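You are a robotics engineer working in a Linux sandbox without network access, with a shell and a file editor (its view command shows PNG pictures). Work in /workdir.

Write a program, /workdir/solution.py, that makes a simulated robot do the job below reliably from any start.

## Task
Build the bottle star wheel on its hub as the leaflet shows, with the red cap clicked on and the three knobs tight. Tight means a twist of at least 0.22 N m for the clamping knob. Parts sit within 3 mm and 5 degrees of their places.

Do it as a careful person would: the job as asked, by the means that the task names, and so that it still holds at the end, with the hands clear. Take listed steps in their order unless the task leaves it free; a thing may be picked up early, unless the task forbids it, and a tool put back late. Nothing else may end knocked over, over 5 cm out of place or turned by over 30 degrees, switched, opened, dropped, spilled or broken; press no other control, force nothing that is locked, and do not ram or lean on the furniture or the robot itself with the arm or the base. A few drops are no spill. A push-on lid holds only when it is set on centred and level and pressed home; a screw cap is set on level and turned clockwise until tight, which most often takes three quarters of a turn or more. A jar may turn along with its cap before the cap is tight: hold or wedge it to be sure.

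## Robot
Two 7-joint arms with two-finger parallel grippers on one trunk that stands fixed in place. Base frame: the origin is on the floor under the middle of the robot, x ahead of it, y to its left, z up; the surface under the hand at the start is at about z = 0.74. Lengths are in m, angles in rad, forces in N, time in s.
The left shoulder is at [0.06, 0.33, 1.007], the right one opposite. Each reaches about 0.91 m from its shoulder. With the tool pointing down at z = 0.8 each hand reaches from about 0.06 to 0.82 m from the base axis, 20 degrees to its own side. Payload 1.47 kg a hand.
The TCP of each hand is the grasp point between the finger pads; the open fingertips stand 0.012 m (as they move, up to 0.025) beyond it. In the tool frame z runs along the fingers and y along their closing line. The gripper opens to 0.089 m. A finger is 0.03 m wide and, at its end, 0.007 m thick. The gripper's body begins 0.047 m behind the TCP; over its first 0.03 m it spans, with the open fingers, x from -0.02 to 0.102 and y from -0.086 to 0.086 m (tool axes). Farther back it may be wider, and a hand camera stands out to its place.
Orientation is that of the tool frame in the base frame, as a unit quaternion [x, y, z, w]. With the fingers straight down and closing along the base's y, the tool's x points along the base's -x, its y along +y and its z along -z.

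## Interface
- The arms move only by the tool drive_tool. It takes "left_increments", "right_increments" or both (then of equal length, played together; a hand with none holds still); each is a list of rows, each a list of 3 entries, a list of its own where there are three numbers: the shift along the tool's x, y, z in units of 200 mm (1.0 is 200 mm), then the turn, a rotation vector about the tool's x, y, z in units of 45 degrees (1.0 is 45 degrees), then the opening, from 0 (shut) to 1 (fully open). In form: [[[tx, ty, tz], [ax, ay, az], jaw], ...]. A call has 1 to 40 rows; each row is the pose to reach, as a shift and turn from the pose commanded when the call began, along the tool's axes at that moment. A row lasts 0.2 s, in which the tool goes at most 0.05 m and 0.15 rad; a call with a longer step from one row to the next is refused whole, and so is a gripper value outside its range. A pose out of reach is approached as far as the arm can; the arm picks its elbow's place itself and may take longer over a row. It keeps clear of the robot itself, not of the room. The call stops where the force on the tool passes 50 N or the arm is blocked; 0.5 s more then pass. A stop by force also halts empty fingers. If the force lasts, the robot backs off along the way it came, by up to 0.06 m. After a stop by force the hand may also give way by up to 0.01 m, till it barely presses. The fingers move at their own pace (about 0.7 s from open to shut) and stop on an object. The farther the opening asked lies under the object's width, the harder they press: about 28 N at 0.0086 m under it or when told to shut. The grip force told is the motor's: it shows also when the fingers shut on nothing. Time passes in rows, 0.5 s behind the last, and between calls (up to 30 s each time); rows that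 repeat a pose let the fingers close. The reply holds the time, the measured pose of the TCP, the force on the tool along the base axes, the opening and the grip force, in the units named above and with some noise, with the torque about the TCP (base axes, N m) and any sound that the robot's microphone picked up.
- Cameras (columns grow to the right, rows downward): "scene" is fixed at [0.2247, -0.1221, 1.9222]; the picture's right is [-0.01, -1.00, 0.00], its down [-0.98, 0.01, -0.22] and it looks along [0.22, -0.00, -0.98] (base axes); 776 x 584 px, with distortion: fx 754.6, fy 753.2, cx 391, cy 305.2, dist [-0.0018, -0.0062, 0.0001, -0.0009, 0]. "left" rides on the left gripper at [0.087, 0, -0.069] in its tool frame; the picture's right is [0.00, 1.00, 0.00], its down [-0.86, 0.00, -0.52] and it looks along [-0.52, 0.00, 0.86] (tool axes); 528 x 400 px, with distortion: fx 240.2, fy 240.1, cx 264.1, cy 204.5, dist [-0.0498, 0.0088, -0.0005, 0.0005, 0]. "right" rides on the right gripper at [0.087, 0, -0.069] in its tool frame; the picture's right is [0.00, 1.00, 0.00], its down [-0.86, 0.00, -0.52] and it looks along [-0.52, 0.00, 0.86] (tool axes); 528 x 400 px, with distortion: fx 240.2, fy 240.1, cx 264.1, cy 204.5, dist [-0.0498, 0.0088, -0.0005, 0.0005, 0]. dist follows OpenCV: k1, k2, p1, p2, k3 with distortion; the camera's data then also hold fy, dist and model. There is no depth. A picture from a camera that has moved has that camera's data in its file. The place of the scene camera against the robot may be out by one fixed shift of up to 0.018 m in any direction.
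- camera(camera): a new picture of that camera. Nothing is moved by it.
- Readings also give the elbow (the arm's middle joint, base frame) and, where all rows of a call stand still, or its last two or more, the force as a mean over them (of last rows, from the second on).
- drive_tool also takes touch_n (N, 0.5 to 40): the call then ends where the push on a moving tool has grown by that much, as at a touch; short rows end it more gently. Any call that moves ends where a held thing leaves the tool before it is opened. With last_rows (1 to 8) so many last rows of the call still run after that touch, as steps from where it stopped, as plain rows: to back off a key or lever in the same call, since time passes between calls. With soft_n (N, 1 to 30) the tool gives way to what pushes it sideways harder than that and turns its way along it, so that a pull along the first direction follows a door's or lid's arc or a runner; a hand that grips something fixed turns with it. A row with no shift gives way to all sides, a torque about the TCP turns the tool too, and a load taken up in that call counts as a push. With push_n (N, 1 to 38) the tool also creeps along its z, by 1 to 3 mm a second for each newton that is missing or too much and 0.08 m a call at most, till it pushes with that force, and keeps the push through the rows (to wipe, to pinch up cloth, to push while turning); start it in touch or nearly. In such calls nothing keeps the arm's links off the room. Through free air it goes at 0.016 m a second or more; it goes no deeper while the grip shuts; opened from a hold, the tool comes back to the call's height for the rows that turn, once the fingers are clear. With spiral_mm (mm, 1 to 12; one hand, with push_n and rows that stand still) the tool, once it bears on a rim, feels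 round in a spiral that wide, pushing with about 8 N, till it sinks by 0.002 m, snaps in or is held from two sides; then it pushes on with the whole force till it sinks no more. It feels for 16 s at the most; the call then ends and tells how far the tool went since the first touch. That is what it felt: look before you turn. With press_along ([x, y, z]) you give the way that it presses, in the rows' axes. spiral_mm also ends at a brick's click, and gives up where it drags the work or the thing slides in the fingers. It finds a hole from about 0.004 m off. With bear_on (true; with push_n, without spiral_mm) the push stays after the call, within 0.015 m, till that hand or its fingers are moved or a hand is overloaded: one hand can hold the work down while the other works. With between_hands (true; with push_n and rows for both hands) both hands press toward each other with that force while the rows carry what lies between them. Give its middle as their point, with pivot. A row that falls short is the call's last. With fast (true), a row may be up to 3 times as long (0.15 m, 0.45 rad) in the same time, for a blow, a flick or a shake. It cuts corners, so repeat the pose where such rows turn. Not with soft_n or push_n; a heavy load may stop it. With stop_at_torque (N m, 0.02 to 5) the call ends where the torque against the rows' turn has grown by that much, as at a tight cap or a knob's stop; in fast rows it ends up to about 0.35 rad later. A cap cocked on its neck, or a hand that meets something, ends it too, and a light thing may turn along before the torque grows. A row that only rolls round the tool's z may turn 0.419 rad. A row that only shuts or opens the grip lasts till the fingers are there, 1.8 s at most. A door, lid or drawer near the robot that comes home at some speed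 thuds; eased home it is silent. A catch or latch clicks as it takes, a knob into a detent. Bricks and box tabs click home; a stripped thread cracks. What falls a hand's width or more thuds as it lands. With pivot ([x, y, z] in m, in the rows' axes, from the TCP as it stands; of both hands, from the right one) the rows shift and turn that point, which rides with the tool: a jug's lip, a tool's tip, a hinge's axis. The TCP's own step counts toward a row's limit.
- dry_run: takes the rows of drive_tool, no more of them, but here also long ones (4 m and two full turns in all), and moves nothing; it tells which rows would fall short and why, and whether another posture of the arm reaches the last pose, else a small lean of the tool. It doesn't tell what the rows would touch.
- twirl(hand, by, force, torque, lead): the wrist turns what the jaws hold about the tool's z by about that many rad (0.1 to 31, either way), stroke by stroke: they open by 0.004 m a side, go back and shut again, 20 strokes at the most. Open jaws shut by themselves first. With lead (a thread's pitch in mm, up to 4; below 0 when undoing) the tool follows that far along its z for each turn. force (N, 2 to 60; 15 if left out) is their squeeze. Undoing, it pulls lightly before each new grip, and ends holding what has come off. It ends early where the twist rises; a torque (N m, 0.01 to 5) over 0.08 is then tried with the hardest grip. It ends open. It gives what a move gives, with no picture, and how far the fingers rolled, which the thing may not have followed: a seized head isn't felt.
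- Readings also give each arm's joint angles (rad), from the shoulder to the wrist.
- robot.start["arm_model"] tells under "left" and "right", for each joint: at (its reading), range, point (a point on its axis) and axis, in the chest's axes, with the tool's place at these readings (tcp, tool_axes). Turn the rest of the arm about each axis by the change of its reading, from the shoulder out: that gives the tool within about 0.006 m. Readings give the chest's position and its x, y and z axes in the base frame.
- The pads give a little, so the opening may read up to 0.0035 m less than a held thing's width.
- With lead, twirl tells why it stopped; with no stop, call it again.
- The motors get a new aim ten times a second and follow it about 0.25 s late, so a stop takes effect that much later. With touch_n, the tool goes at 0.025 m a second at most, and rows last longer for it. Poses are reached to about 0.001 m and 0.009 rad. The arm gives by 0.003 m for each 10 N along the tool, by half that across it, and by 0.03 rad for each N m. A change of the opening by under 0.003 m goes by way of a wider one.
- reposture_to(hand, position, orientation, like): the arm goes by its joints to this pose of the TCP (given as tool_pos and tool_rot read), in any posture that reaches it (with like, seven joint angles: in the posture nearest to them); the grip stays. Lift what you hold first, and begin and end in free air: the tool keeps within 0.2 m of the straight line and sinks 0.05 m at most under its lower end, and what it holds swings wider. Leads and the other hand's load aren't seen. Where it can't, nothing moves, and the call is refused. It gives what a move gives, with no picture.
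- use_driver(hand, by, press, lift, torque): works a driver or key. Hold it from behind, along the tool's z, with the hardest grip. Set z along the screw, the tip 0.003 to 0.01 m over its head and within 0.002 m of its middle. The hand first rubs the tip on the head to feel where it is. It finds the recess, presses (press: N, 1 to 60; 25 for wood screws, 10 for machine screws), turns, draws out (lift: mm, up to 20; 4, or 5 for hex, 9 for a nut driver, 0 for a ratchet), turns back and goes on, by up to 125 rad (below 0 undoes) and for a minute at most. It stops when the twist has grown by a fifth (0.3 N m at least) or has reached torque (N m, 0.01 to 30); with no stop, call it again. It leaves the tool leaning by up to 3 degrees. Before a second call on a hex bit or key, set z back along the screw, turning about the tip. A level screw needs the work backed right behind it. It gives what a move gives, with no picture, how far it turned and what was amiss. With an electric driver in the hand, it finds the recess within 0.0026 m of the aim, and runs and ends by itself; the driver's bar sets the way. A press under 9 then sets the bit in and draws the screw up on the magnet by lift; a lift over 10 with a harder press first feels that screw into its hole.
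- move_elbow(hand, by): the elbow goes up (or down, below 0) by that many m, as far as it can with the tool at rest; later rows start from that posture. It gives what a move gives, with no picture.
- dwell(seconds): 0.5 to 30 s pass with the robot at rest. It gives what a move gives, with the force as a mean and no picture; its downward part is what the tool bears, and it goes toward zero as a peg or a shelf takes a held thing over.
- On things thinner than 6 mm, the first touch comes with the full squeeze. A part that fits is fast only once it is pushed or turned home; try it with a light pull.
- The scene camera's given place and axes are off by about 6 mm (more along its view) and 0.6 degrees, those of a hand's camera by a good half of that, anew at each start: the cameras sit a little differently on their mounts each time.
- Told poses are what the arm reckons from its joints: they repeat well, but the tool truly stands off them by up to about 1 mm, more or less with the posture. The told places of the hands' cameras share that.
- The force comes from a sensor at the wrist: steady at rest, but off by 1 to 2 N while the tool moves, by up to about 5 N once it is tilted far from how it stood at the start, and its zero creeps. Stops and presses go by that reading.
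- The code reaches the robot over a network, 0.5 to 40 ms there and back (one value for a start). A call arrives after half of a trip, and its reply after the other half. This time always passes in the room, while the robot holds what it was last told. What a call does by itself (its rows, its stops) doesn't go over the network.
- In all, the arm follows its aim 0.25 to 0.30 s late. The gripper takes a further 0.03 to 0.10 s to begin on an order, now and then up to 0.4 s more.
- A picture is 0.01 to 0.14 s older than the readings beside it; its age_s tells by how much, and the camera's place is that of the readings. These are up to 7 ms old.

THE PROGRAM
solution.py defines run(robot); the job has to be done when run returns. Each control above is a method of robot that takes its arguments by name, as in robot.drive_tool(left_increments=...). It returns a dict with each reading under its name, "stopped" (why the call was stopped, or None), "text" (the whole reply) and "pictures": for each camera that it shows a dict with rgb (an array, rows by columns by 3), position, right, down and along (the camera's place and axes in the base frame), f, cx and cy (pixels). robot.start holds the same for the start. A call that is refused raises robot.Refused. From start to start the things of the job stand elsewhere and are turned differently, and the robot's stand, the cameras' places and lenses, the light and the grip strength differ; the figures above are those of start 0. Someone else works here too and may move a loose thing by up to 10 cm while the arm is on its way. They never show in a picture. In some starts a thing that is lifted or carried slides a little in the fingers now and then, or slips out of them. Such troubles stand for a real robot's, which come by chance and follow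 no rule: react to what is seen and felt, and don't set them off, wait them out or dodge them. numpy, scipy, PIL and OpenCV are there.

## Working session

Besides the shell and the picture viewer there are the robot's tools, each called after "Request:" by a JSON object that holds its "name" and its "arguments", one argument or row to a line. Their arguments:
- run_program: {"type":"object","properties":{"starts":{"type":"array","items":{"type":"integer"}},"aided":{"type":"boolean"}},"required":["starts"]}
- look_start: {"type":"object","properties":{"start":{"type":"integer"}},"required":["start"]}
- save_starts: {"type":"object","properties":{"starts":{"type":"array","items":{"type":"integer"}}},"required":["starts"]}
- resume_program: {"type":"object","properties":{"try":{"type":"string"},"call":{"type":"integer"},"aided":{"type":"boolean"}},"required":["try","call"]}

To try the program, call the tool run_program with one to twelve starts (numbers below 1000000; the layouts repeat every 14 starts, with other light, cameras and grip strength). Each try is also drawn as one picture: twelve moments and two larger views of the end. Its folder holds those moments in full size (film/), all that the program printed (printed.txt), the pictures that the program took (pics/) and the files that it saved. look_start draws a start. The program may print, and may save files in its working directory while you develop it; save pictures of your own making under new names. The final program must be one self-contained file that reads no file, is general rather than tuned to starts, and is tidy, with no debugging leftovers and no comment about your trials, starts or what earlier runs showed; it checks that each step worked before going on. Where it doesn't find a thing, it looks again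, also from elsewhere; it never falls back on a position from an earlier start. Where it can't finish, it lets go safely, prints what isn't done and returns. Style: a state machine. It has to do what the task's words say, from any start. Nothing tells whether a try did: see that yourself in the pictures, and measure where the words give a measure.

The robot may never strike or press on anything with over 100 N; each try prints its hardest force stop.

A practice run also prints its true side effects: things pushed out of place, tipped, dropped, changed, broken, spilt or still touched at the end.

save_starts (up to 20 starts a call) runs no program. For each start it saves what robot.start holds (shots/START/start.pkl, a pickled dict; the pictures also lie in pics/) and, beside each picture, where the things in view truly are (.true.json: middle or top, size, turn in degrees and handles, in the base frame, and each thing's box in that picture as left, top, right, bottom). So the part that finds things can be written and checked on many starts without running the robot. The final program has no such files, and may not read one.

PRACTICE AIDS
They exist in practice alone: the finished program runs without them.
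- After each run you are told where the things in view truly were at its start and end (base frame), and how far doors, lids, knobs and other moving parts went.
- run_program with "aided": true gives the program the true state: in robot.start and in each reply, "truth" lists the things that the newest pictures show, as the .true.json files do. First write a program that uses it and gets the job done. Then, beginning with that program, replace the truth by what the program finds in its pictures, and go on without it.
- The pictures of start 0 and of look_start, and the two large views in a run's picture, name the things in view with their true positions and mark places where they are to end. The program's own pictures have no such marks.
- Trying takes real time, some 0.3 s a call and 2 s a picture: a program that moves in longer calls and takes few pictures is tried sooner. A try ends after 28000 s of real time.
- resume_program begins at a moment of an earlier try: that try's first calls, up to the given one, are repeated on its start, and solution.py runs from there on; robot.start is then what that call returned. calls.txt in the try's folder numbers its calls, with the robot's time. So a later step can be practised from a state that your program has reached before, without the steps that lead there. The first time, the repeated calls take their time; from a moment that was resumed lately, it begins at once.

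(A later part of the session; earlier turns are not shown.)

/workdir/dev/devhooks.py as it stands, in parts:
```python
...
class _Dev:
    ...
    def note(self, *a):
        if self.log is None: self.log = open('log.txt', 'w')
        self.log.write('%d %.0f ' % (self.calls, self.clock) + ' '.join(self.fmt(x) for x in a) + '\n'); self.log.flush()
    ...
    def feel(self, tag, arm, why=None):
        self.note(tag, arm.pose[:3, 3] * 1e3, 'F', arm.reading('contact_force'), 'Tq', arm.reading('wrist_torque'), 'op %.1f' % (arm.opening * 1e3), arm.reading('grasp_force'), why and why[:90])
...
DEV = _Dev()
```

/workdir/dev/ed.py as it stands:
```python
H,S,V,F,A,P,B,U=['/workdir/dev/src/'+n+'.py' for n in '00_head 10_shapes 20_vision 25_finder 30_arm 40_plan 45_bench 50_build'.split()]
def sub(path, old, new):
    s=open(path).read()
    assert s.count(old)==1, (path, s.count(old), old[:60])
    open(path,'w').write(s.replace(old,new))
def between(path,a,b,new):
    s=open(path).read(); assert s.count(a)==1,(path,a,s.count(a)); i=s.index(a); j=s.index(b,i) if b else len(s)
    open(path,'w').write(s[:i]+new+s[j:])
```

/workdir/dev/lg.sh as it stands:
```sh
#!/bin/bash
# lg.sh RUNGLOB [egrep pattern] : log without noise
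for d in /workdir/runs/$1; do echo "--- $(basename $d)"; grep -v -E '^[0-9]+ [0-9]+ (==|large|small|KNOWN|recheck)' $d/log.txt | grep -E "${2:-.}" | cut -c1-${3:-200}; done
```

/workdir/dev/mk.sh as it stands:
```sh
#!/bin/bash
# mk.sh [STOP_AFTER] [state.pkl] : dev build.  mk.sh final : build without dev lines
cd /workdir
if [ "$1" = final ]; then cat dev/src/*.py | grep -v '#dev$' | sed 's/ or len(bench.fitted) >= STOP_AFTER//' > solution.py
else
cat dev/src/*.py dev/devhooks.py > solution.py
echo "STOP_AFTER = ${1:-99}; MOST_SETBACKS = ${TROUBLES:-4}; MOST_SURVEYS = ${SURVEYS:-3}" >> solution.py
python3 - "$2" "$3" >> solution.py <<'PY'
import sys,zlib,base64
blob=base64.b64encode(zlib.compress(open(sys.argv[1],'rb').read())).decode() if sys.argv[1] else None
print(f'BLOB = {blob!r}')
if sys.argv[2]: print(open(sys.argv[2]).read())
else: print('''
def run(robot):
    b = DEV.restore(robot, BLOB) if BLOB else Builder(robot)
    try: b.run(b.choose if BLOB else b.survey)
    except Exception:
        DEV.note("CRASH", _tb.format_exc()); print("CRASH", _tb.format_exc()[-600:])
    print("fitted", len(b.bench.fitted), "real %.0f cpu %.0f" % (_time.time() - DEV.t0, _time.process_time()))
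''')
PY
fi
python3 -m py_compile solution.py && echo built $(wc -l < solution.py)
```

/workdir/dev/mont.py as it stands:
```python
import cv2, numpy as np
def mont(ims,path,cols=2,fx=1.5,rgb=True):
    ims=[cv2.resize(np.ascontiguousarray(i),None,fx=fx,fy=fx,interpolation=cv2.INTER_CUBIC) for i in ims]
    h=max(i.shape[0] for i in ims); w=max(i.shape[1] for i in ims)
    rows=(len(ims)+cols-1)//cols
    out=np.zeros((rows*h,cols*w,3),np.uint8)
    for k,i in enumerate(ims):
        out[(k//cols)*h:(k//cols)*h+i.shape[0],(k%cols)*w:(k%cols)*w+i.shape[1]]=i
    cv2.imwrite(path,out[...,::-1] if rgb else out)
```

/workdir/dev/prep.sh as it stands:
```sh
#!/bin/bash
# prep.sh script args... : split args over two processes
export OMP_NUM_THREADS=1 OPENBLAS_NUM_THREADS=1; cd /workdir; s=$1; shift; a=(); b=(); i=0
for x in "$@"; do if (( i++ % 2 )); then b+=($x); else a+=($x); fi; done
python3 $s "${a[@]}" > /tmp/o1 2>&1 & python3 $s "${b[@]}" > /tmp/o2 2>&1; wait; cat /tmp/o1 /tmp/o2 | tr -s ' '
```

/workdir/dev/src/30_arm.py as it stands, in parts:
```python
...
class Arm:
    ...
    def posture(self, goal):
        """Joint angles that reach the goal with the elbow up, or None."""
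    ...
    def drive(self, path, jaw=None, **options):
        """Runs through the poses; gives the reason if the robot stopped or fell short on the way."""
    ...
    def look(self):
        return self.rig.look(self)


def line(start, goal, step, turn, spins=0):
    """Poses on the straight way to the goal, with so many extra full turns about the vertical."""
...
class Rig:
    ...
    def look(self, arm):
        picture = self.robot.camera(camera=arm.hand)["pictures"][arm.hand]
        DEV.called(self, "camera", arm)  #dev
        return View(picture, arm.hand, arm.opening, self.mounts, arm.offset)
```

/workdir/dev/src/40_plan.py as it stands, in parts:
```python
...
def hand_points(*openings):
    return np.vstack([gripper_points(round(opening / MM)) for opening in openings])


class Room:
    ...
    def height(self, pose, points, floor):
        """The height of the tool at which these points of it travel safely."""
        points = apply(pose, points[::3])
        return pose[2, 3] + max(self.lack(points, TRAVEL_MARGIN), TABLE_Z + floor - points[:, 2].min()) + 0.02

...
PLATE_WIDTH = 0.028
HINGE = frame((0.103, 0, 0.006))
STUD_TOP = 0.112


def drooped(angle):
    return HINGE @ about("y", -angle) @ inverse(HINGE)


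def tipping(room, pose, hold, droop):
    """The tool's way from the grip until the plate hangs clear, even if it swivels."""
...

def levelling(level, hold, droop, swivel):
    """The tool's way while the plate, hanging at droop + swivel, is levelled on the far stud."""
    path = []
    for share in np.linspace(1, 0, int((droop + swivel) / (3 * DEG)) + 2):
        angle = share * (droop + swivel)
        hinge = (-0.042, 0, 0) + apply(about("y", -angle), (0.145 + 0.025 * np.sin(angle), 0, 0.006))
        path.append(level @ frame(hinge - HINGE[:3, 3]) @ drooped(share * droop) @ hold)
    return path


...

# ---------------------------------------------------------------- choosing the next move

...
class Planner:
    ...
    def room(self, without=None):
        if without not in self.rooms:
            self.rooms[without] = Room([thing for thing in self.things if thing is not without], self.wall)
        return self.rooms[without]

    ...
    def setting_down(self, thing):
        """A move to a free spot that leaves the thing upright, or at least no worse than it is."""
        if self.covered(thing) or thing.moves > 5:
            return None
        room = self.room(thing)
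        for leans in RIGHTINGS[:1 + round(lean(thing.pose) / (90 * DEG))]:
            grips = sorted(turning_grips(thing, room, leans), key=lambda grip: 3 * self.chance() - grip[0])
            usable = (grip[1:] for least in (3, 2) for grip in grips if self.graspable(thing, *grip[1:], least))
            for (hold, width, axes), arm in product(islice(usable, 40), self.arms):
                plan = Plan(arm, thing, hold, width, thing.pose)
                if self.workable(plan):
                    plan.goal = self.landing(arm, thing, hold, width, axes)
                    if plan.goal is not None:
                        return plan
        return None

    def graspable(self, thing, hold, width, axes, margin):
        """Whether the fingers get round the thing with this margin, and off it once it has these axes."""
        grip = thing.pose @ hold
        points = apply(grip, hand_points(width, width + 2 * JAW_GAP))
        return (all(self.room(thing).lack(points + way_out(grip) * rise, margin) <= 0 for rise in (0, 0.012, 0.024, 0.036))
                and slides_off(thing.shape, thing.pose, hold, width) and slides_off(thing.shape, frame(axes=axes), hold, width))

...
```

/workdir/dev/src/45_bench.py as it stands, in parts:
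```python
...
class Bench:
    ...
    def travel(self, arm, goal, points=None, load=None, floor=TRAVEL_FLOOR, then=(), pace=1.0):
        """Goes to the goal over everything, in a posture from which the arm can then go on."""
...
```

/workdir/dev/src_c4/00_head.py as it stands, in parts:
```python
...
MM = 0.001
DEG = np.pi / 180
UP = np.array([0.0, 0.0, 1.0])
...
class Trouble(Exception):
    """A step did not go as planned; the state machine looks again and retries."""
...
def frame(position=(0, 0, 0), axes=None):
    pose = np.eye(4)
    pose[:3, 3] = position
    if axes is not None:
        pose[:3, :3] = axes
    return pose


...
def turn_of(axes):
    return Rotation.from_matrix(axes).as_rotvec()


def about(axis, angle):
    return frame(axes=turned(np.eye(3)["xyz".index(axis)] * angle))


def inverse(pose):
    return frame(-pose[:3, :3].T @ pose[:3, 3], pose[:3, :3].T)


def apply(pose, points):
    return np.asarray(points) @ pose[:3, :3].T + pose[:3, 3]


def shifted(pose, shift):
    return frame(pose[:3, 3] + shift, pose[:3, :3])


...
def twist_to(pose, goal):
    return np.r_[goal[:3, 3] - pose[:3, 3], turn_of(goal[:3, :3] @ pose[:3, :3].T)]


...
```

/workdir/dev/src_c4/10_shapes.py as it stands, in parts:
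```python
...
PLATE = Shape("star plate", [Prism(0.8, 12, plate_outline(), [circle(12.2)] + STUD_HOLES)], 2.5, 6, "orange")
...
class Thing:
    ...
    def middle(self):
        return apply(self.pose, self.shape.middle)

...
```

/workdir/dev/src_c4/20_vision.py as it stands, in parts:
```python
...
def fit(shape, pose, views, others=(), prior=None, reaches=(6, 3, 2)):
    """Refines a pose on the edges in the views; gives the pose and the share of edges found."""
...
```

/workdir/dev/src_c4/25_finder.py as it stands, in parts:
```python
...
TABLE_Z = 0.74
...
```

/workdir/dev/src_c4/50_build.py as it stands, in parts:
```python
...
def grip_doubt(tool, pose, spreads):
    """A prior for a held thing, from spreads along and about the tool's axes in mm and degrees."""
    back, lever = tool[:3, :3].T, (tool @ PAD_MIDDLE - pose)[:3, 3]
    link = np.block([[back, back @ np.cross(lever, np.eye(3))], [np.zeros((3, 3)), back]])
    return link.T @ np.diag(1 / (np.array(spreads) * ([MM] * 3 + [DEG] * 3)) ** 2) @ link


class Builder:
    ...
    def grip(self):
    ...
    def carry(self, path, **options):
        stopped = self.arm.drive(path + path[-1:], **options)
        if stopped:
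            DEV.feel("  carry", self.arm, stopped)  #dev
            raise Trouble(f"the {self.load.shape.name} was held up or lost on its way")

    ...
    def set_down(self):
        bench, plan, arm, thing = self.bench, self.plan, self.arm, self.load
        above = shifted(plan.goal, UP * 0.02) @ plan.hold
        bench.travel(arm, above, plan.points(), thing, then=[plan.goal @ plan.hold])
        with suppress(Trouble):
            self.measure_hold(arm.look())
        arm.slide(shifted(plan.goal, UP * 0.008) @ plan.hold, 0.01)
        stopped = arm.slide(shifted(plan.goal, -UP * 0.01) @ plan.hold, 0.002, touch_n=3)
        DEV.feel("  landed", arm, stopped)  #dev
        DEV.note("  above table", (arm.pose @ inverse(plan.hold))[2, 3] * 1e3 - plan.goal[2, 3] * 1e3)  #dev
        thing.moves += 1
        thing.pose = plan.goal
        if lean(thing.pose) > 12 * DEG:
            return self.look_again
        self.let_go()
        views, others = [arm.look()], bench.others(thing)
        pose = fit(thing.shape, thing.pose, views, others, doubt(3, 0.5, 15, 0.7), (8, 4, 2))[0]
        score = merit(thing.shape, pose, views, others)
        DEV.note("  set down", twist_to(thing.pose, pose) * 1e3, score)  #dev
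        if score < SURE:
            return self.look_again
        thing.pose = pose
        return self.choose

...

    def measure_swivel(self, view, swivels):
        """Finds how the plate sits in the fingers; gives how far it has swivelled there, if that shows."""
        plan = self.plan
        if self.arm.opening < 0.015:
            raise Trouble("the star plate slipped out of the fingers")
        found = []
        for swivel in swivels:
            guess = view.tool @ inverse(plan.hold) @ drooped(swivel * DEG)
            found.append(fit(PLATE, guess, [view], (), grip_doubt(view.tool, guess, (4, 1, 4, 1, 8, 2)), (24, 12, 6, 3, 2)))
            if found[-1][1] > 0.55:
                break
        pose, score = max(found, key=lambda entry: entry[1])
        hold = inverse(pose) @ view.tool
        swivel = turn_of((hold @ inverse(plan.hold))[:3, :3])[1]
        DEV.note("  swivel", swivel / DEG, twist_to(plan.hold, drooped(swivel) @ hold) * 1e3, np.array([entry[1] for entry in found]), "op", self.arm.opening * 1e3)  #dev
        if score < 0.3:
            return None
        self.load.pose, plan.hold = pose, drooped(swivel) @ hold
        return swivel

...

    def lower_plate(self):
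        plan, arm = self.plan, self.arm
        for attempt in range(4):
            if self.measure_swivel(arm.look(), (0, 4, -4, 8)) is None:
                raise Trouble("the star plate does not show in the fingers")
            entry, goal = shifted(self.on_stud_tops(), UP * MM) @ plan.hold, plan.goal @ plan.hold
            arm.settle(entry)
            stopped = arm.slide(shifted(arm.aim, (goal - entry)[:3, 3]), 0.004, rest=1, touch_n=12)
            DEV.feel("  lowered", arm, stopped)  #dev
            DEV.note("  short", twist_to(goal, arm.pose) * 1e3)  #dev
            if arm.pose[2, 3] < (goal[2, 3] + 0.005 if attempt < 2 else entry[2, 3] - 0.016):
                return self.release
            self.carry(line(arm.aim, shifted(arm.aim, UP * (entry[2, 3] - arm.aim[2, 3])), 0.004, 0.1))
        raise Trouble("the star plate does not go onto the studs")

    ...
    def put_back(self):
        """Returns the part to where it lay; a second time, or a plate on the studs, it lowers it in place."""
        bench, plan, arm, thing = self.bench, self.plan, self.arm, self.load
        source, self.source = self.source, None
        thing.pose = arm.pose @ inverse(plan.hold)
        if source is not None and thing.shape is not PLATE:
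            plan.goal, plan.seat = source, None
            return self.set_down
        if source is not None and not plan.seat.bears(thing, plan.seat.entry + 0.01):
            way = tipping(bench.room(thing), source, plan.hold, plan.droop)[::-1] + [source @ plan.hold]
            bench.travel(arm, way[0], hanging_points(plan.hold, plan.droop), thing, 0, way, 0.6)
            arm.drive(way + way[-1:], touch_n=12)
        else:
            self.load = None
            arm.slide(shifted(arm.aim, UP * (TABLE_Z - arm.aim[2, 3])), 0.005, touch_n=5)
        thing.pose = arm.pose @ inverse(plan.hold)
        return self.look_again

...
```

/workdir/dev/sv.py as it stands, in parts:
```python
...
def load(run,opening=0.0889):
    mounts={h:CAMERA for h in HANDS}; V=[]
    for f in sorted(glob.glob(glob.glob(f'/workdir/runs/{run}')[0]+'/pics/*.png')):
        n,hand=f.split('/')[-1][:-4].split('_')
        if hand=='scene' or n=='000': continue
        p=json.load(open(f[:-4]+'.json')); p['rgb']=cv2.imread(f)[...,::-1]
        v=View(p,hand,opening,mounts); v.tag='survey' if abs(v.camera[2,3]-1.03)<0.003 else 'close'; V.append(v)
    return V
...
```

```bash
cd /workdir; cat > dev/cand2.py <<'EOF'
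import pickle,glob,numpy as np
np.set_printoptions(precision=2,suppress=True,linewidth=200)
rows=[]
for f in sorted(glob.glob('dev/cache/c_*.pkl')):
    out,unf=pickle.load(open(f,'rb'))
    for o in out:
        if o[2] is None: continue
        n,spot,name,pose,m,ft,true,near=o
        rows.append((f[12:-4],n,name,np.degrees(np.arccos(np.clip(pose[2,2],-1,1))),pose[:3,3],m,ft,true,near))
for name in ('knob','spacer'):
    T=[r for r in rows if r[2]==name and r[7]]; Fa=[r for r in rows if r[2]==name and not r[7] and r[5]>0.28]
    print(name,'true',len(T),'false>.28',len(Fa))
    A=np.array([np.r_[r[5],r[6],r[1]] for r in T]); print(' true pct merit,dark,grey,bright,wood,lum,std,rank'); print(np.percentile(A,[0,5,25,50,75,95,100],axis=0))
    for r in sorted(T,key=lambda r:r[5])[:8]: print('  T',r[0],r[1],'%.0f'%r[3],(r[4]*1e3).round(),'%.2f'%r[5],r[6])
    for r in sorted(Fa,key=lambda r:-r[5])[:16]: print('  F',r[0],r[1],'%.0f'%r[3],(r[4]*1e3).round(),'%.2f'%r[5],r[6],r[8])
EOF
python3 dev/cand2.py
```

```text
knob true 62 false>.28 20
 true pct merit,dark,grey,bright,wood,lum,std,rank
[[ 0.41  0.09  0.26  0.    0.    0.54  0.13  0.  ]
 [ 0.44  0.13  0.43  0.    0.    0.63  0.15  0.05]
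 [ 0.53  0.18  0.58  0.    0.    0.82  0.2   3.  ]
 [ 0.58  0.23  0.73  0.    0.    0.9   0.23  4.  ]
 [ 0.63  0.31  0.78  0.09  0.02  0.99  0.29  4.  ]
 [ 0.7   0.39  0.82  0.17  0.24  1.06  0.7   6.95]
 [ 0.76  0.65  0.83  0.24  0.31  1.14  0.79 10.  ]]
  T 019_start28 4 74 [ 522. -325.  748.] 0.41 [0.36 0.51 0.13 0.   0.78 0.4 ]
  T 019_start28 5 0 [638. -48. 740.] 0.43 [0.25 0.75 0.   0.   0.82 0.15]
  T 019_start39 7 0 [ 259. -250.  745.] 0.43 [0.14 0.55 0.   0.31 0.66 0.21]
  T 020_start54 3 0 [505.  95. 739.] 0.44 [0.16 0.82 0.02 0.   1.   0.19]
  T 020_start52 2 90 [426. 150. 754.] 0.45 [0.38 0.43 0.17 0.01 0.93 0.73]
  T 021_start53 2 0 [367. -95. 740.] 0.46 [0.18 0.82 0.   0.   0.98 0.26]
  T 021_start56 4 73 [ 522. -326.  747.] 0.48 [0.38 0.5  0.12 0.   0.83 0.42]
  T 019_start35 0 90 [648. -85. 754.] 0.48 [0.33 0.44 0.23 0.   0.87 0.73]
  F 021_start56 13 72 [ 930. -811.  750.] 0.45 [0.   0.12 0.88 0.   1.78 0.13] False
  F 020_start54 11 54 [ 908. -798.  739.] 0.43 [0. 0. 0. 0. 1. 0.] False
  F 020_start42 8 62 [ 890. -812.  749.] 0.40 [0.   0.48 0.52 0.   1.2  0.06] False
  F 019_start39 20 67 [243. 146. 744.] 0.38 [0.13 0.66 0.21 0.   0.97 0.1 ] False
  F 019_start39 19 67 [203. 248. 743.] 0.36 [0.49 0.5  0.   0.   0.62 0.34] False
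  F 020_start45 11 66 [ 926. -804.  746.] 0.35 [0.   0.1  0.9  0.   1.85 0.2 ] False
  F 021_start44 21 60 [701. 116. 742.] 0.35 [0.   0.49 0.51 0.   1.61 0.77] False
  F 021_start53 10 65 [202. 249. 742.] 0.34 [0.48 0.18 0.34 0.   1.16 0.36] False
  F 021_start53 21 67 [ 203. -218.  741.] 0.32 [0.42 0.3  0.28 0.   1.55 1.06] False
  F 020_start52 16 56 [718. -58. 740.] 0.32 [0.   0.47 0.53 0.   2.07 0.82] False
  F 020_start47 23 90 [676. 395. 757.] 0.31 [0.09 0.19 0.01 0.03 1.   0.22] False
  F 021_start51 6 72 [ 831. -617.  751.] 0.30 [0.   0.63 0.37 0.   1.11 0.17] False
  F 021_start53 20 77 [ 522. -189.  743.] 0.29 [0.08 0.28 0.   0.03 1.03 0.54] False
  F 020_start49 6 65 [ 856. -662.  752.] 0.29 [0.   0.69 0.31 0.   1.25 0.32] False
  F 019_start39 15 69 [898. 561. 750.] 0.29 [0.   0.   1.   0.   1.38 0.05] False
  F 019_start28 12 58 [715. -44. 745.] 0.29 [0.   0.47 0.53 0.   2.02 0.83] False
spacer true 63 false>.28 88
 true pct merit,dark,grey,bright,wood,lum,std,rank
[[ 0.44  0.    0.03  0.31  0.    0.73  0.19  0.  ]
 [ 0.48  0.    0.08  0.32  0.    0.94  0.49  0.  ]
 [ 0.61  0.05  0.36  0.42  0.    1.06  0.8   0.  ]
 [ 0.68  0.08  0.41  0.49  0.    1.43  0.9   1.  ]
 [ 0.71  0.12  0.45  0.52  0.01  1.69  0.96  2.  ]
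 [ 0.76  0.18  0.51  0.56  0.35  2.52  1.08  6.  ]
 [ 0.78  0.21  0.54  0.79  0.53  2.84  1.14 10.  ]]
  T 019_start40 0 90 [462. -25. 750.] 0.44 [0.   0.27 0.72 0.   2.52 0.83]
  T 020_start54 0 100 [462. -24. 754.] 0.47 [0.   0.23 0.77 0.   2.76 0.8 ]
  T 019_start41 1 0 [ 686. -221.  739.] 0.48 [0.09 0.5  0.41 0.   1.13 0.5 ]
  T 020_start54 2 0 [663. 276. 737.] 0.48 [0.19 0.47 0.32 0.01 1.1  0.47]
  T 021_start68 0 101 [461. -23. 753.] 0.50 [0.   0.21 0.79 0.   2.84 0.79]
  T 020_start54 1 0 [655. 330. 738.] 0.51 [0.11 0.51 0.38 0.   1.03 0.73]
  T 021_start55 1 0 [ 686. -220.  740.] 0.52 [0.05 0.51 0.44 0.   0.96 0.72]
  T 021_start55 0 0 [ 611. -321.  739.] 0.53 [0.04 0.54 0.42 0.   1.07 0.88]
  F 021_start63 19 90 [ 629. -410.  753.] 0.60 [0.01 0.   0.   0.01 1.01 0.23] False
  F 020_start45 16 97 [ 489. -608.  747.] 0.57 [0.25 0.05 0.   0.03 0.4  0.35] False
  F 019_start31 15 99 [ 489. -612.  748.] 0.54 [0.2  0.1  0.   0.04 0.39 0.35] False
  F 019_start35 10 9 [ 627. -406.  736.] 0.51 [0.02 0.02 0.   0.03 1.   0.3 ] False
  F 019_start39 8 90 [296. 253. 767.] 0.47 [0.   0.   0.   0.77 0.97 0.38] False
  F 021_start63 18 0 [514. 239. 740.] 0.46 [0.1  0.05 0.   0.05 0.87 0.29] False
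  F 021_start63 22 87 [736. 165. 750.] 0.43 [0.   0.   1.   0.   1.65 0.13] False
  F 019_start35 13 90 [737. 166. 749.] 0.43 [0.   0.01 0.99 0.   1.63 0.15] False
  F 020_start50 11 90 [ 795. -279.  750.] 0.42 [0.   0.   1.   0.   2.81 0.22] False
  F 020_start52 22 0 [ 629. -422.  736.] 0.42 [0.02 0.04 0.   0.06 0.92 0.27] False
  F 019_start36 9 0 [564. 239. 740.] 0.41 [0.11 0.03 0.   0.04 0.77 0.34] False
  F 020_start47 14 90 [ 783. -218.  749.] 0.41 [0.   0.   1.   0.   2.27 0.18] False
  F 019_start39 17 90 [665.  31. 751.] 0.41 [0.   0.02 0.98 0.   2.31 0.13] False
  F 021_start51 7 72 [696. 306. 744.] 0.41 [0.01 0.14 0.85 0.   2.84 0.57] False
  F 019_start36 6 90 [ 795. -280.  748.] 0.40 [0.   0.01 0.99 0.   3.01 0.24] False
  F 019_start31 13 72 [ 872. -797.  746.] 0.39 [0.   0.1  0.9  0.   1.71 0.1 ] False
```

```bash
cd /workdir; cp -r dev/src dev/src_c5; cat > /tmp/e.py <<'EOF'
exec(open('/workdir/dev/ed.py').read())
sub(P,'''            usable = (grip[1:] for least in (3, 2) for grip in grips if self.graspable(thing, *grip[1:], least))
            for (hold, width, axes), arm in product(islice(usable, 40), self.arms):
''','''            within = lru_cache(None)(lambda k: [arm for arm in self.arms if arm.posture(thing.pose @ grips[k][1]) is not None])
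            usable = ((arm, *grip[1:]) for least in (3, 2) for k, grip in enumerate(grips)
                      if within(k) and self.graspable(thing, *grip[1:], least) for arm in within(k))
            for arm, hold, width, axes in islice(usable, 60):
''')
EOF
python3 /tmp/e.py; cat dev/ld.py; time dev/prep.sh dev/simplan.py 0 1 2 3 4 5 6 7 8 9 10 11 12 13
```

```text
import glob,pickle,sys,time,json
for _f in sorted(glob.glob("/workdir/dev/src/*.py"))+["/workdir/dev/devhooks.py"]: exec(compile(open(_f).read(),_f,'exec'))
sys.path.insert(0,'/workdir/dev')
from mont import mont
np.set_printoptions(precision=2,suppress=True,linewidth=180)
def overlay(view,items,zoom=4,half=60,others=(),centre=None,flip=False):
    c=view.project(apply(items[0][1],items[0][0].middle)) if centre is None else np.array(centre)
    x0,y0=np.round(c-half).astype(int)
    im=cv2.warpAffine(view.rgb,np.array([[zoom,0,-x0*zoom],[0,zoom,-y0*zoom]],float),(int(2*half*zoom),int(2*half*zoom)),flags=cv2.INTER_CUBIC)
    for sh,T in items:
        o=Outline(sh,T,view,others,2); r,w=o.match(T,1.5)
        for p,ww in zip(o.pixels,w):
            cv2.circle(im,tuple(np.round((p-[x0,y0])*zoom).astype(int)),1,(0,255,255) if ww>0.4 else (255,0,255),-1)
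    return im[::-1,::-1] if flip else im
def show(T): return np.r_[T[:3,3]*1000,np.degrees([heading(T),lean(T)])]
def shots(run):
    out=[]
    for s in pickle.load(open(glob.glob(f'/workdir/runs/{run}*/shots.pkl')[0],'rb')):
        C=s['tool']@CAMERA
        v=View(dict(right=C[:3,0],down=C[:3,1],along=C[:3,2],position=C[:3,3],f=s['focal'][0],fy=s['focal'][1],cx=s['centre'][0],cy=s['centre'][1],dist=s['lens'],rgb=s['rgb']),s['hand'],s['opening'],{s['hand']:s['mount']})
        v.tag=s['tag']; out.append(v)
    return out
def rectify(v,x0,x1,y0,y1,z,mmpx=0.5,grid=0.01):
    xs=np.arange(x1,x0,-mmpx*MM); ys=np.arange(y1,y0,-mmpx*MM)
    P=np.stack(np.broadcast_arrays(xs[:,None],ys[None,:],z),-1); px=v.project(P).astype(np.float32)
    im=cv2.remap(v.rgb,px,None,cv2.INTER_CUBIC)
    if grid:
        for x in np.arange(np.ceil(x0/grid),x1/grid)*grid:
            for y in np.arange(np.ceil(y0/grid),y1/grid)*grid:
                big=abs(x/0.05-round(x/0.05))<1e-6 and abs(y/0.05-round(y/0.05))<1e-6
                cv2.circle(im,(int(round((y1-y)/mmpx/MM)),int(round((x1-x)/mmpx/MM))),2 if big else 0,(0,255,255) if big else (0,0,255),-1)
    return im
0 R:spacer[0>0 w20 tilt 0>-0 [ 41 -12] to [46 0]] R:plate(D55 psi-60) R:plate(D55 psi60) L:pad[63>0 w20 tilt -18>45 [34 13] to [44 2]] L:pad[0>0 w25 tilt 0>-0 [38 33] to [50 4]] L:cap[18>0 w30 tilt 17>30 [ 29 -35] to [ 41 -27]] R:knob[71>90 w33 tilt -4>15 [ 50 -32] to [ 47 -30]] R:knob[90>0 w33 tilt -30>60 [ 46 -32] to [ 46 -34]] R:knob[137>90 w16 tilt 33>-15 [ 53 -36] to [ 64 -30]] R:knob[90>0 w33 tilt 45>-45 [ 62 -32] to [ 62 -30]] 27 14s
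2 L:pad[0>0 w25 tilt 0>-0 [52 4] to [46 13]] L:knob[0>0 w30 tilt 0>-0 [41 -5] to [ 43 -21]] R:plate(D55 psi-60) L:plate(D55 psi60) R:pad[90>0 w8 tilt 45>-45 [46 29] to [46 13]] 22 11s
4 R:knob[0>0 w33 tilt 0>-0 [43 -9] to [46 4]] R:spacer[0>0 w20 tilt 0>-0 [55 -3] to [ 68 -23]] R:plate(D55 psi-60) R:plate(D55 psi-60) L:pad[0>0 w20 tilt 0>-0 [54 29] to [46 11]] L:pad[0>0 w25 tilt 0>-0 [47 35] to [46 11]] 23 11s
6 R:knob[0>0 w33 tilt 0>-0 [ 46 -21] to [ 50 -36]] R:knob[0>0 w33 tilt 0>-0 [ 57 -33] to [ 68 -36]] R:plate(D55 psi-60) R:spacer[0>0 w20 tilt -0>-0 [ 46 -29] to [ 57 -37]] R:spacer[90>90 w20 tilt -0>-0 [ 43 -30] to [46 -8]] R:spacer[90>0 w20 tilt 60>-30 [46 -7] to [46 -7]] R:plate(D55 psi60) L:pad[0>0 w20 tilt 0>-0 [59 23] to [53 -1]] L:pad[0>0 w20 tilt 0>-0 [58 28] to [53 -1]] L:pad[0>0 w25 tilt 0>-0 [47 30] to [53 -1]] 27 17s
8 R:knob[0>0 w33 tilt 0>-0 [62 4] to [50 11]] R:spacer[0>0 w20 tilt 0>-0 [56 6] to [ 68 -19]] R:plate(D0 psi-60)<27s> R:plate(D55 psi60) L:pad[0>0 w25 tilt 0>-0 [46 48] to [46 17]] L:pad[0>0 w25 tilt 0>-0 [35 50] to [46 17]] 23 38s
10 R:spacer[0>0 w20 tilt 0>-0 [54 6] to [ 66 -16]] R:cap[0>0 w30 tilt 0>-0 [ 43 -11] to [ 41 -18]] R:knob[180>90 w16 tilt -30>60 [ 49 -16] to [37 6]]<4s> R:spacer[0>0 w20 tilt 0>-0 [ 52 -18] to [ 52 -23]] R:plate(D55 psi-60) L:plate(D55 psi60) R:knob[90>90 w16 tilt 15>15 [39 6] to [53 12]] R:knob[90>0 w33 tilt 45>-45 [52 13] to [52 13]] R:knob[90>90 w16 tilt 15>15 [43 13] to [46 10]] R:knob[90>0 w33 tilt -30>60 [44 11] to [44 11]] R:knob[180>90 w16 tilt -45>45 [ 44 -24] to [ 41 -21]] R:knob[90>0 w33 tilt 45>-45 [ 43 -23] to [ 43 -19]] 29 19s
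12 R:pad[0>0 w25 tilt 0>-0 [ 50 -13] to [ 53 -32]] R:pad[0>0 w20 tilt -15>-15 [76 -9] to [55 4]] R:plate(D0 psi-60) L:spacer[0>0 w20 tilt 0>-0 [66 27] to [61 2]] L:spacer[0>0 w20 tilt 0>-0 [66 33] to [61 2]] R:pad[0>0 w25 tilt 0>-0 [51 -7] to [ 61 -34]] L:pad[0>0 w25 tilt 0>-0 [50 0] to [50 4]] R:spacer[90>90 w20 tilt 0>-0 [48 -2] to [ 56 -38]] R:spacer[90>0 w20 tilt 60>-30 [ 55 -39] to [ 55 -39]] R:plate(D55 psi60) L:pad[0>0 w25 tilt 0>-0 [73 27] to [59 4]] L:pad[0>0 w20 tilt 0>-0 [42 33] to [55 2]] 29 23s
1 L:spacer[0>0 w20 tilt 0>-0 [ 54 -14] to [48 -9]] R:knob[0>0 w33 tilt 0>-0 [ 65 -28] to [ 64 -39]] R:plate(D55 psi-60) R:plate(D55 psi60) R:pad[90>0 w25 tilt -30>60 [38 1] to [43 -9]] L:pad[0>0 w25 tilt 0>-0 [50 24] to [46 -7]] L:pad[0>0 w20 tilt 0>-0 [37 33] to [46 -7]] 24 13s
3 R:spacer[0>0 w20 tilt -0>-0 [ 48 -22] to [ 52 -32]] R:knob[0>0 w33 tilt 0>-0 [ 61 -24] to [ 46 -37]] R:spacer[0>0 w20 tilt 0>-0 [49 -4] to [46 4]] R:pad[0>0 w25 tilt 0>-0 [43 -7] to [41 2]] R:plate(D55 psi-60) R:plate(D55 psi-60) L:pad[0>0 w25 tilt 0>-0 [60 38] to [50 4]] L:pad[0>0 w25 tilt 0>-0 [38 43] to [50 4]] 25 14s
5 R:pad[0>0 w25 tilt 0>-0 [45 -2] to [ 50 -19]] R:knob[180>90 w16 tilt 60>-30 [73 7] to [ 47 -28]] L:plate(D55 psi60) R:plate(D55 psi-60) L:pad[0>0 w20 tilt 0>-0 [44 55] to [48 17]] R:knob[90>0 w33 tilt 45>-45 [ 48 -30] to [ 53 -18]] 23 11s
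7 R:spacer[0>0 w20 tilt 0>-0 [44 -3] to [ 41 -18]] R:spacer[0>0 w20 tilt 0>-0 [47 7] to [46 11]] R:knob[90>90 w16 tilt 0>-0 [67 -9] to [ 67 -14]] L:plate(D55 psi60) R:plate(D55 psi-60) L:pad[85>0 w16 tilt 55>-30 [37 20] to [43 11]] R:knob[90>0 w30 tilt 45>-45 [ 68 -16] to [ 68 -16]] 24 12s
9 R:knob[0>0 w33 tilt 0>-0 [ 59 -10] to [ 68 -18]] R:knob[0>0 w30 tilt 0>-0 [42 -6] to [ 41 -18]] L:pad[0>0 w25 tilt 0>-0 [42 5] to [39 22]] R:plate(D55 psi-60) L:plate(D55 psi60) 22 13s
11 R:knob[0>0 w33 tilt 0>-0 [37 -9] to [37 4]] R:pad[0>0 w20 tilt 0>-0 [43 2] to [ 35 -25]] R:plate(D55 psi-60) L:spacer[0>0 w20 tilt -15>-15 [23 28] to [59 4]] L:plate(D55 psi60) L:pad[0>0 w25 tilt 15>15 [22 21] to [43 9]] L:pad[0>0 w20 tilt 15>15 [26 41] to [43 9]] R:knob[0>0 w33 tilt 15>15 [ 26 -25] to [ 37 -25]] 25 16s
13 R:spacer[0>0 w20 tilt 0>-0 [ 69 -22] to [ 48 -34]] R:spacer[0>0 w20 tilt 0>-0 [ 61 -32] to [ 61 -37]] R:plate(D55 psi-60) R:plate(D55 psi-60) R:pad[90>90 w16 tilt 0>-0 [32 14] to [51 -5]] R:pad[90>0 w16 tilt -30>60 [48 -3] to [48 -3]] L:pad[0>0 w25 tilt 0>-0 [39 33] to [53 -1]] L:pad[0>0 w25 tilt 0>-0 [52 36] to [53 -1]] 25 13s
real	2m15.363s
user	3m40.770s
sys	0m4.339s
```

```bash
cd /workdir; dev/lg.sh '02[01]_start{50,54,68}' 'PLAN.*plate|swivel' 220 2>/dev/null; for r in 020_start50 020_start54 021_start68 021_start56 021_start51 021_start53; do dev/lg.sh $r 'PLAN.*plate|swivel|TROUBLE|carry' 190; done
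```

```text
--- 02[01]_start{50,54,68}
--- 020_start50
141 241 PLAN left star plate [ 624. 220. 757.9 -171.9 0. ] -> [ 579.7 -49.1 783.2 -180. 0. ] seat w 28 droop 0 tool [514.1 204.3 775.7 8.1 180. ] tilt -0.0422
152 280   swivel 7.95 [ 0.32 -0.36 1.07 -0.47 0. -1.15] [0.64] op 28
154 283   swivel 8.56 [ 0. 0.07 -0.16 -1.56 0. -0.14] [0.58] op 28
156 291   swivel 7.68 [ 0.02 -0.09 0.05 1.25 0. -1.79] [0.65] op 28
231 400 PLAN right star plate [ 518. -329.5 753.1 92.6 7.1] -> [579.7 -49.1 818. 60. 0. ] seat w 28 droop 55 tool [ 510.6 -217.4 768.4 -87.4 172.9] tilt 3.73
243 428   swivel 0.0609 [ 0.39 0.01 0.36 -8.28 0. -1.49] [0.6] op 28
245 432   swivel -0.018 [-0.05 0.03 0.18 -0.63 -0. 0.71] [0.61] op 28
247 440   swivel 0.73 [ 0.15 0.01 -0.23 -3.15 0. -1.55] [0.63] op 28
--- 020_start54
127 231 PLAN right star plate [ 675.3 120.1 757. -112. 0. ] -> [ 630.2 -149.4 783.2 -60.1 0. ] seat w 28 droop 0 tool [633.7 17.2 774.8 68. 180. ] tilt 0.00262
139 258   swivel 32.6 [ 4.2 -0.09 0.38 2.19 0. -1.98] [0.14 0.14 0.17 0.73] op 27.5
141 263   swivel 53.1 [ 2.97 0.07 0.56 -3.21 0. 1.37] [0.13 0.11 0.16 0.15 0.18 0.2 0.79] op 27.9
143 271   swivel 6.61 [-0.68 -0.08 -3.39 0.38 0. -2.32] [0.62] op 27.5
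299 520 PLAN right star plate [ 679.5 -530.2 751.2 52.1 6.5] -> [ 630.2 -149.4 818. 59.9 0. ] seat w 28 droop 55 tool [ 747. -445.6 784.8 -127.9 173.5] tilt -5.68
308 539   swivel 1.2 [ 0.83 -0.14 0.15 0.73 0. -1.22] [0.64] op 27.9
310 544   swivel 4.12 [ 0.33 -0.33 -0.2 16.27 0. 3.45] [0.62] op 27.9
312 553   swivel 2.79 [ 0.16 0.11 -0.71 0.13 0. 0.72] [0.65] op 27.9
384 664 TROUBLE the right arm did not arrive: there is no way there 
395 682 TROUBLE the right arm did not arrive: there is no way there 
408 703 TROUBLE the right arm did not arrive: there is no way there 
469 800 TROUBLE the right arm did not arrive: there is no way there 
480 816 TROUBLE the right arm did not arrive: there is no way there 
493 837 TROUBLE the right arm did not arrive: there is no way there 
545 919 TROUBLE the right arm did not arrive: there is no way there 
558 940 TROUBLE the right arm did not arrive: there is no way there 
571 962 TROUBLE the right arm did not arrive: there is no way there 
582 979 TROUBLE the right arm did not arrive: there is no way there 
595 1000 TROUBLE the right arm did not arrive: there is no way there 
--- 021_start68
144 247 PLAN right star plate [ 674.3 119.8 757.8 -112. 0. ] -> [ 628.9 -149.5 783.2 -60. 0. ] seat w 28 droop 0 tool [632.8 16.9 775.6 68. 180. ] tilt -0.015
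153 267   swivel 0.286 [ 0.83 0.07 0.63 -4.66 0. -4.68] [0.65] op 27.9
155 271   swivel 0.669 [ 0.02 0.01 -0.12 0.08 0. 0.77] [0.65] op 27.9
157 279   swivel 0.711 [-0. -0.02 0.06 0.69 0. 0.59] [0.65] op 27.9
179 314 TROUBLE reposture_to was refused: it found no way there; nothing moved 
207 367 TROUBLE reposture_to was refused: it found no way there; nothing moved 
235 419 TROUBLE reposture_to was refused: it found no way there; nothing moved 
263 470 TROUBLE reposture_to was refused: it found no way there; nothing moved 
291 522 TROUBLE reposture_to was refused: it found no way there; nothing moved 
451 782 TROUBLE there is no way to fit a spacer 
559 955 PLAN right star plate [ 678.5 -530.8 751.2 52.2 6.4] -> [ 628.9 -149.5 818. 60. 0. ] seat w 28 droop 55 tool [ 745.9 -446. 784.4 -127.8 173.6] tilt -5.46
568 974   swivel 0.299 [-0.01 -0.02 -0.18 1.78 0. -0.74] [0.65] op 27.9
570 979   swivel 0.382 [ 0.01 0. -0.03 -0.49 0. -0.57] [0.64] op 27.9
572 987   swivel 4.31 [ 0.31 0.03 0.4 -0.78 0. 2.27] [0.68] op 27.9
--- 021_start56
154 293 PLAN right star plate [574.9 119.8 757.6 -52. 0. ] -> [ 529.7 -150.1 778.2 -60. 0. ] seat w 28 droop 55 tool [643.2 32.4 780.4 128. 180. ] tilt 0.00621
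163 311   swivel 0.101 [ 0.04 -0.1 0.27 -0.92 0. -1.17] [0.6] op 28.1
164 315 TROUBLE the right arm did not arrive: stopped in row 15 (right hand): the force on the tool passed its limit at 51 N (the readings are from after the stop); the commanded pose is now
289 538 TROUBLE the knob does not show in the fingers 
327 606 PLAN right star plate [ 647.5 -26.3 746.2 -170.8 3.4] -> [ 529.7 -150.1 783.2 -180. 0. ] seat w 28 droop 0 tool [538.9 -43.3 769.7 9.2 176.6] tilt -2.99
336 627   swivel 1.39 [ 0.58 -0.16 -0.03 1.31 0. -2.33] [0.63] op 28.1
338 631   swivel 2.33 [ 0.02 -0.01 0.01 -0.77 0. -0.45] [0.64] op 28.1
340 638   swivel 2.63 [-0.02 0. -0.01 0.63 0. 0.74] [0.64] op 28.1
356 664 TROUBLE the right arm did not arrive: there is no way there 
421 759 PLAN right star plate [ 562.7 -515.2 753. 33.1 6.7] -> [ 529.7 -150.1 818. 60. 0. ] seat w 28 droop 55 tool [ 655.4 -457.3 782.9 -146.9 173.3] tilt -3.77
432 781   swivel 0.443 [ 0.26 -0.08 0.45 -2.42 0. -1.29] [0.61] op 28.1
434 786   swivel 0.538 [-0.02 -0.02 -0.04 0.68 0. 1.29] [0.6] op 28.1
436 794   swivel 5.48 [ 0.35 0.02 0.52 -0.58 0. -2.89] [0.67] op 28.1
568 992 TROUBLE there is no way to fit a pad 
760 1326 TROUBLE the hand met something over the red cap 
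773 1352 TROUBLE the left arm did not arrive: it fell short 
--- 021_start51
99 150 TROUBLE the left camera could not be set up 
263 428 PLAN right star plate [ 530.9 -267.9 757.9 34.3 0. ] -> [529.9 -0. 778.2 60. 0. ] seat w 28 droop 55 tool [ 622.6 -205.4 780.7 -145.7 180. ] tilt -0.0156
276 456   carry [ 615.53 -211.19 891.17] F [-1. 0.4 -0.4] Tq [-0.04 -0.14 -0.05] op 0.0 23.1 stopped in row 12 (right hand): the held thing left the tool; the commanded pose is now th
276 456 TROUBLE the star plate was held up or lost on its way 
364 609 PLAN right star plate [ 525.2 -260.7 758.2 92.7 9.5] -> [529.9 -0. 778.2 60. 0. ] seat w 28 droop 55 tool [ 516.2 -149.2 776.4 -87.3 170.5] tilt 2.22
374 635   swivel -0.311 [ 0.32 -0.13 0.1 2.61 -0. -1.25] [0.59] op 28.2
376 638   swivel -0.132 [-0.04 -0.07 0.02 2.22 -0. 1.19] [0.6] op 28.2
378 646   swivel 0.00945 [ 0.03 0.02 -0.09 -1.48 0. -0.84] [0.62] op 28.2
409 696 TROUBLE there is no way to fit a spacer 
--- 021_start53
163 315 PLAN right star plate [ 502.2 -280.9 755.3 -47.5 3.9] -> [479.2 -99.9 778.2 -60.1 0. ] seat w 28 droop 55 tool [ 576.3 -361.2 785.3 132.5 176.1] tilt -3.79
174 337   carry [ 568.79 -352.61 907.13] F [0.4 0.7 0.5] Tq [ 0.01 0.01 -0.09] op 0.0 22.8 stopped in row 14 (right hand): the held thing left the tool; the commanded pose is now th
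174 337 TROUBLE the star plate was held up or lost on its way 
279 543 PLAN right star plate [ 515.7 -287.2 753.5 -168.8 7.7] -> [479.2 -99.9 778.2 179.9 0. ] seat w 28 droop 55 tool [ 406.2 -305.6 776.4 11.2 172.3] tilt -0.18
287 561   carry [ 412.19 -304.11 837.53] F [ 1.1 0.2 -0.1] Tq [-0.05 0.18 -0.02] op 0.0 23.4 stopped in row 8 (right hand): the held thing left the tool; the commanded pose is now the
287 561 TROUBLE the star plate was held up or lost on its way 
299 580 PLAN right star plate [ 514.9 -289.4 753.7 -168.4 7.8] -> [479.2 -99.9 778.2 179.9 0. ] seat w 28 droop 55 tool [ 405.7 -308.8 777. 11.6 172.2] tilt -0.347
308 599   swivel -0.00733 [ 0.35 -0.21 0.14 1.35 -0. -5.63] [0.56] op 28.1
310 603   swivel 0.302 [ 0.03 0.09 -0.19 -0.86 0. 1.65] [0.5 0.49 0.49 0.09] op 28.1
312 611   swivel 2.87 [ 0.2 -0.07 0.24 1.05 0. 3.58] [0.63] op 28.1
352 678 TROUBLE the right arm did not arrive: it fell short 
466 878 TROUBLE there is no way to fit a spacer 
```

```bash
cd /workdir; ls runs/021_start51 | grep -v state_ | head; cat runs/021_start51/printed.txt | cut -c1-300 | tail; cat > /tmp/e.py <<'EOF'
exec(open('/workdir/dev/ed.py').read())
between(P,'def levelling(','# ---------------------------------------------------------------- choosing the next move','''def levelling(level, hold, droop, swivel, prop=0.042):
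    """The tool's way while the plate, hanging at droop + swivel, is levelled on a prop so far past its middle."""
    path = []
    for share in np.linspace(1, 0, int((droop + swivel) / (3 * DEG)) + 2):
        angle = share * (droop + swivel)
        length = HINGE[0, 3] + prop + 0.025 * np.sin(angle) + np.interp(angle, (60 * DEG, 85 * DEG), (0, 0.018))
        hinge = (-prop, 0, 0) + apply(about("y", -angle), (min(length, HINGE[0, 3] + PLATE.radius + 2 * MM), 0, HINGE[2, 3]))
        path.append(level @ frame(hinge - HINGE[:3, 3]) @ drooped(share * droop) @ hold)
    return path


def hanging_points(hold, droop):
    plates = [apply(inverse(hold) @ drooped(angle * DEG - droop), PLATE.skin) for angle in (droop / DEG, 45, 66, 85)]
    return np.vstack([hand_points(PLATE_WIDTH), *plates])


''')
between(U,'    def measure_swivel(','    def lower_plate(','''    def measure_swivel(self, swivels=None):
        """Finds how the plate sits in the fingers; gives how far it has swivelled there, if that shows."""
        plan, view, found = self.plan, self.arm.look(), []
        if self.arm.opening < 0.015:
            raise Trouble("the star plate slipped out of the fingers")
        for swivel in swivels or range(0, int(95 - plan.droop / DEG), 8):
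            guess = view.tool @ inverse(plan.hold) @ drooped(swivel * DEG)
            found.append(fit(PLATE, guess, [view], (), grip_doubt(view.tool, guess, (4, 1, 4, 1, 8, 2)), (24, 12, 6, 3, 2)))
            if found[-1][1] > 0.55:
                break
        pose, score = max(found, key=lambda entry: entry[1])
        hold = inverse(pose) @ view.tool
        swivel = turn_of((hold @ inverse(plan.hold))[:3, :3])[1]
        DEV.note("  swivel", swivel / DEG, twist_to(plan.hold, drooped(swivel) @ hold) * 1e3, np.array([entry[1] for entry in found]), "op", self.arm.opening * 1e3)  #dev
        if score < 0.3:
            return None
        self.load.pose, plan.hold = pose, drooped(swivel) @ hold
        return swivel

    def on_stud_tops(self):
        return shifted(self.plan.goal, UP * (TABLE_Z + STUD_TOP - self.plan.goal[2, 3]))

    def lay_plate(self, level, prop, least):
        """Brings the hanging plate over a place, sees how steeply it hangs, and levels it there on its prop."""
        bench, plan, arm = self.bench, self.plan, self.arm
        down, points = levelling(level, plan.hold, plan.droop, least, prop), hanging_points(plan.hold, plan.droop)
        over = shifted(down[0], UP * max(0, bench.room(self.load).height(down[0], points, 0) - down[0][2, 3]))
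        bench.travel(arm, over, points, self.load, 0, line(over, down[0], 0.025, 0.1) + down, 0.6)
        for _ in range(3):
            swivel = self.measure_swivel()
            swivel = max(least, 85 * DEG - plan.droop if swivel is None else swivel + 5 * DEG)
            down = levelling(level, plan.hold, plan.droop, swivel, prop)
            over = shifted(down[0], UP * max(0, over[2, 3] - down[0][2, 3]))
            self.carry(line(arm.aim, over, 0.012, 0.06))
            if not arm.drive(line(over, down[0], 0.005, 0.1) + down[:1], touch_n=8):
                return arm.drive(down + down[-1:], touch_n=12)
            DEV.feel("  plate met", arm)  #dev
            self.carry(line(arm.aim, over, 0.01, 0.1))
        raise Trouble("the star plate meets something on its way down")

    def tip_plate(self):
        self.carry(tipping(self.bench.room(self.load), self.source, self.plan.hold, self.plan.droop))
        self.measure_swivel()
        return self.level_plate

    def level_plate(self):
        stopped = self.lay_plate(self.on_stud_tops(), STUD_CIRCLE, 60 * DEG - self.plan.droop)
        if stopped:
            DEV.feel("  levelling", self.arm, stopped)  #dev
            raise Trouble("the star plate does not come level on the studs")
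        return self.lower_plate

''')
sub(P,'def levelling(level, hold, droop, swivel, prop=0.042):','def levelling(level, hold, droop, swivel, prop=STUD_CIRCLE):')
sub(P,'STUD_TOP = 0.112\n','STUD_TOP = 0.112\nSTUD_CIRCLE = 0.042\n')
sub(U,'if self.measure_swivel(arm.look(), (0, 4, -4, 8)) is None:','if self.measure_swivel((0, 4, -4, 8)) is None:')
sub(U,'''            way = tipping(bench.room(thing), source, plan.hold, plan.droop)[::-1] + [source @ plan.hold]
            bench.travel(arm, way[0], hanging_points(plan.hold, plan.droop), thing, 0, way, 0.6)
            arm.drive(way + way[-1:], touch_n=12)
''','''            self.lay_plate(source, PLATE.radius, 0)
''')
sub(U,'''        bench, plan, arm, thing = self.bench, self.plan, self.arm, self.load
        source, self.source = self.source, None
''','''        plan, arm, thing = self.plan, self.arm, self.load
        source, self.source = self.source, None
''')
EOF
python3 /tmp/e.py; dev/mk.sh
```

```text
calls.txt
film
film.png
log.txt
pics
printed.txt
solution.py
views.txt
Setback: the left camera could not be set up.
Setback: the star plate was held up or lost on its way.
Setback: there is no way to fit a spacer.
Not fitted: 1 x star plate, 1 x clamp disc, 1 x red cap, 6 x pad, 2 x spacer, 3 x washer, 3 x knob
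fitted 2 real 591 cpu 107
built 2318
```

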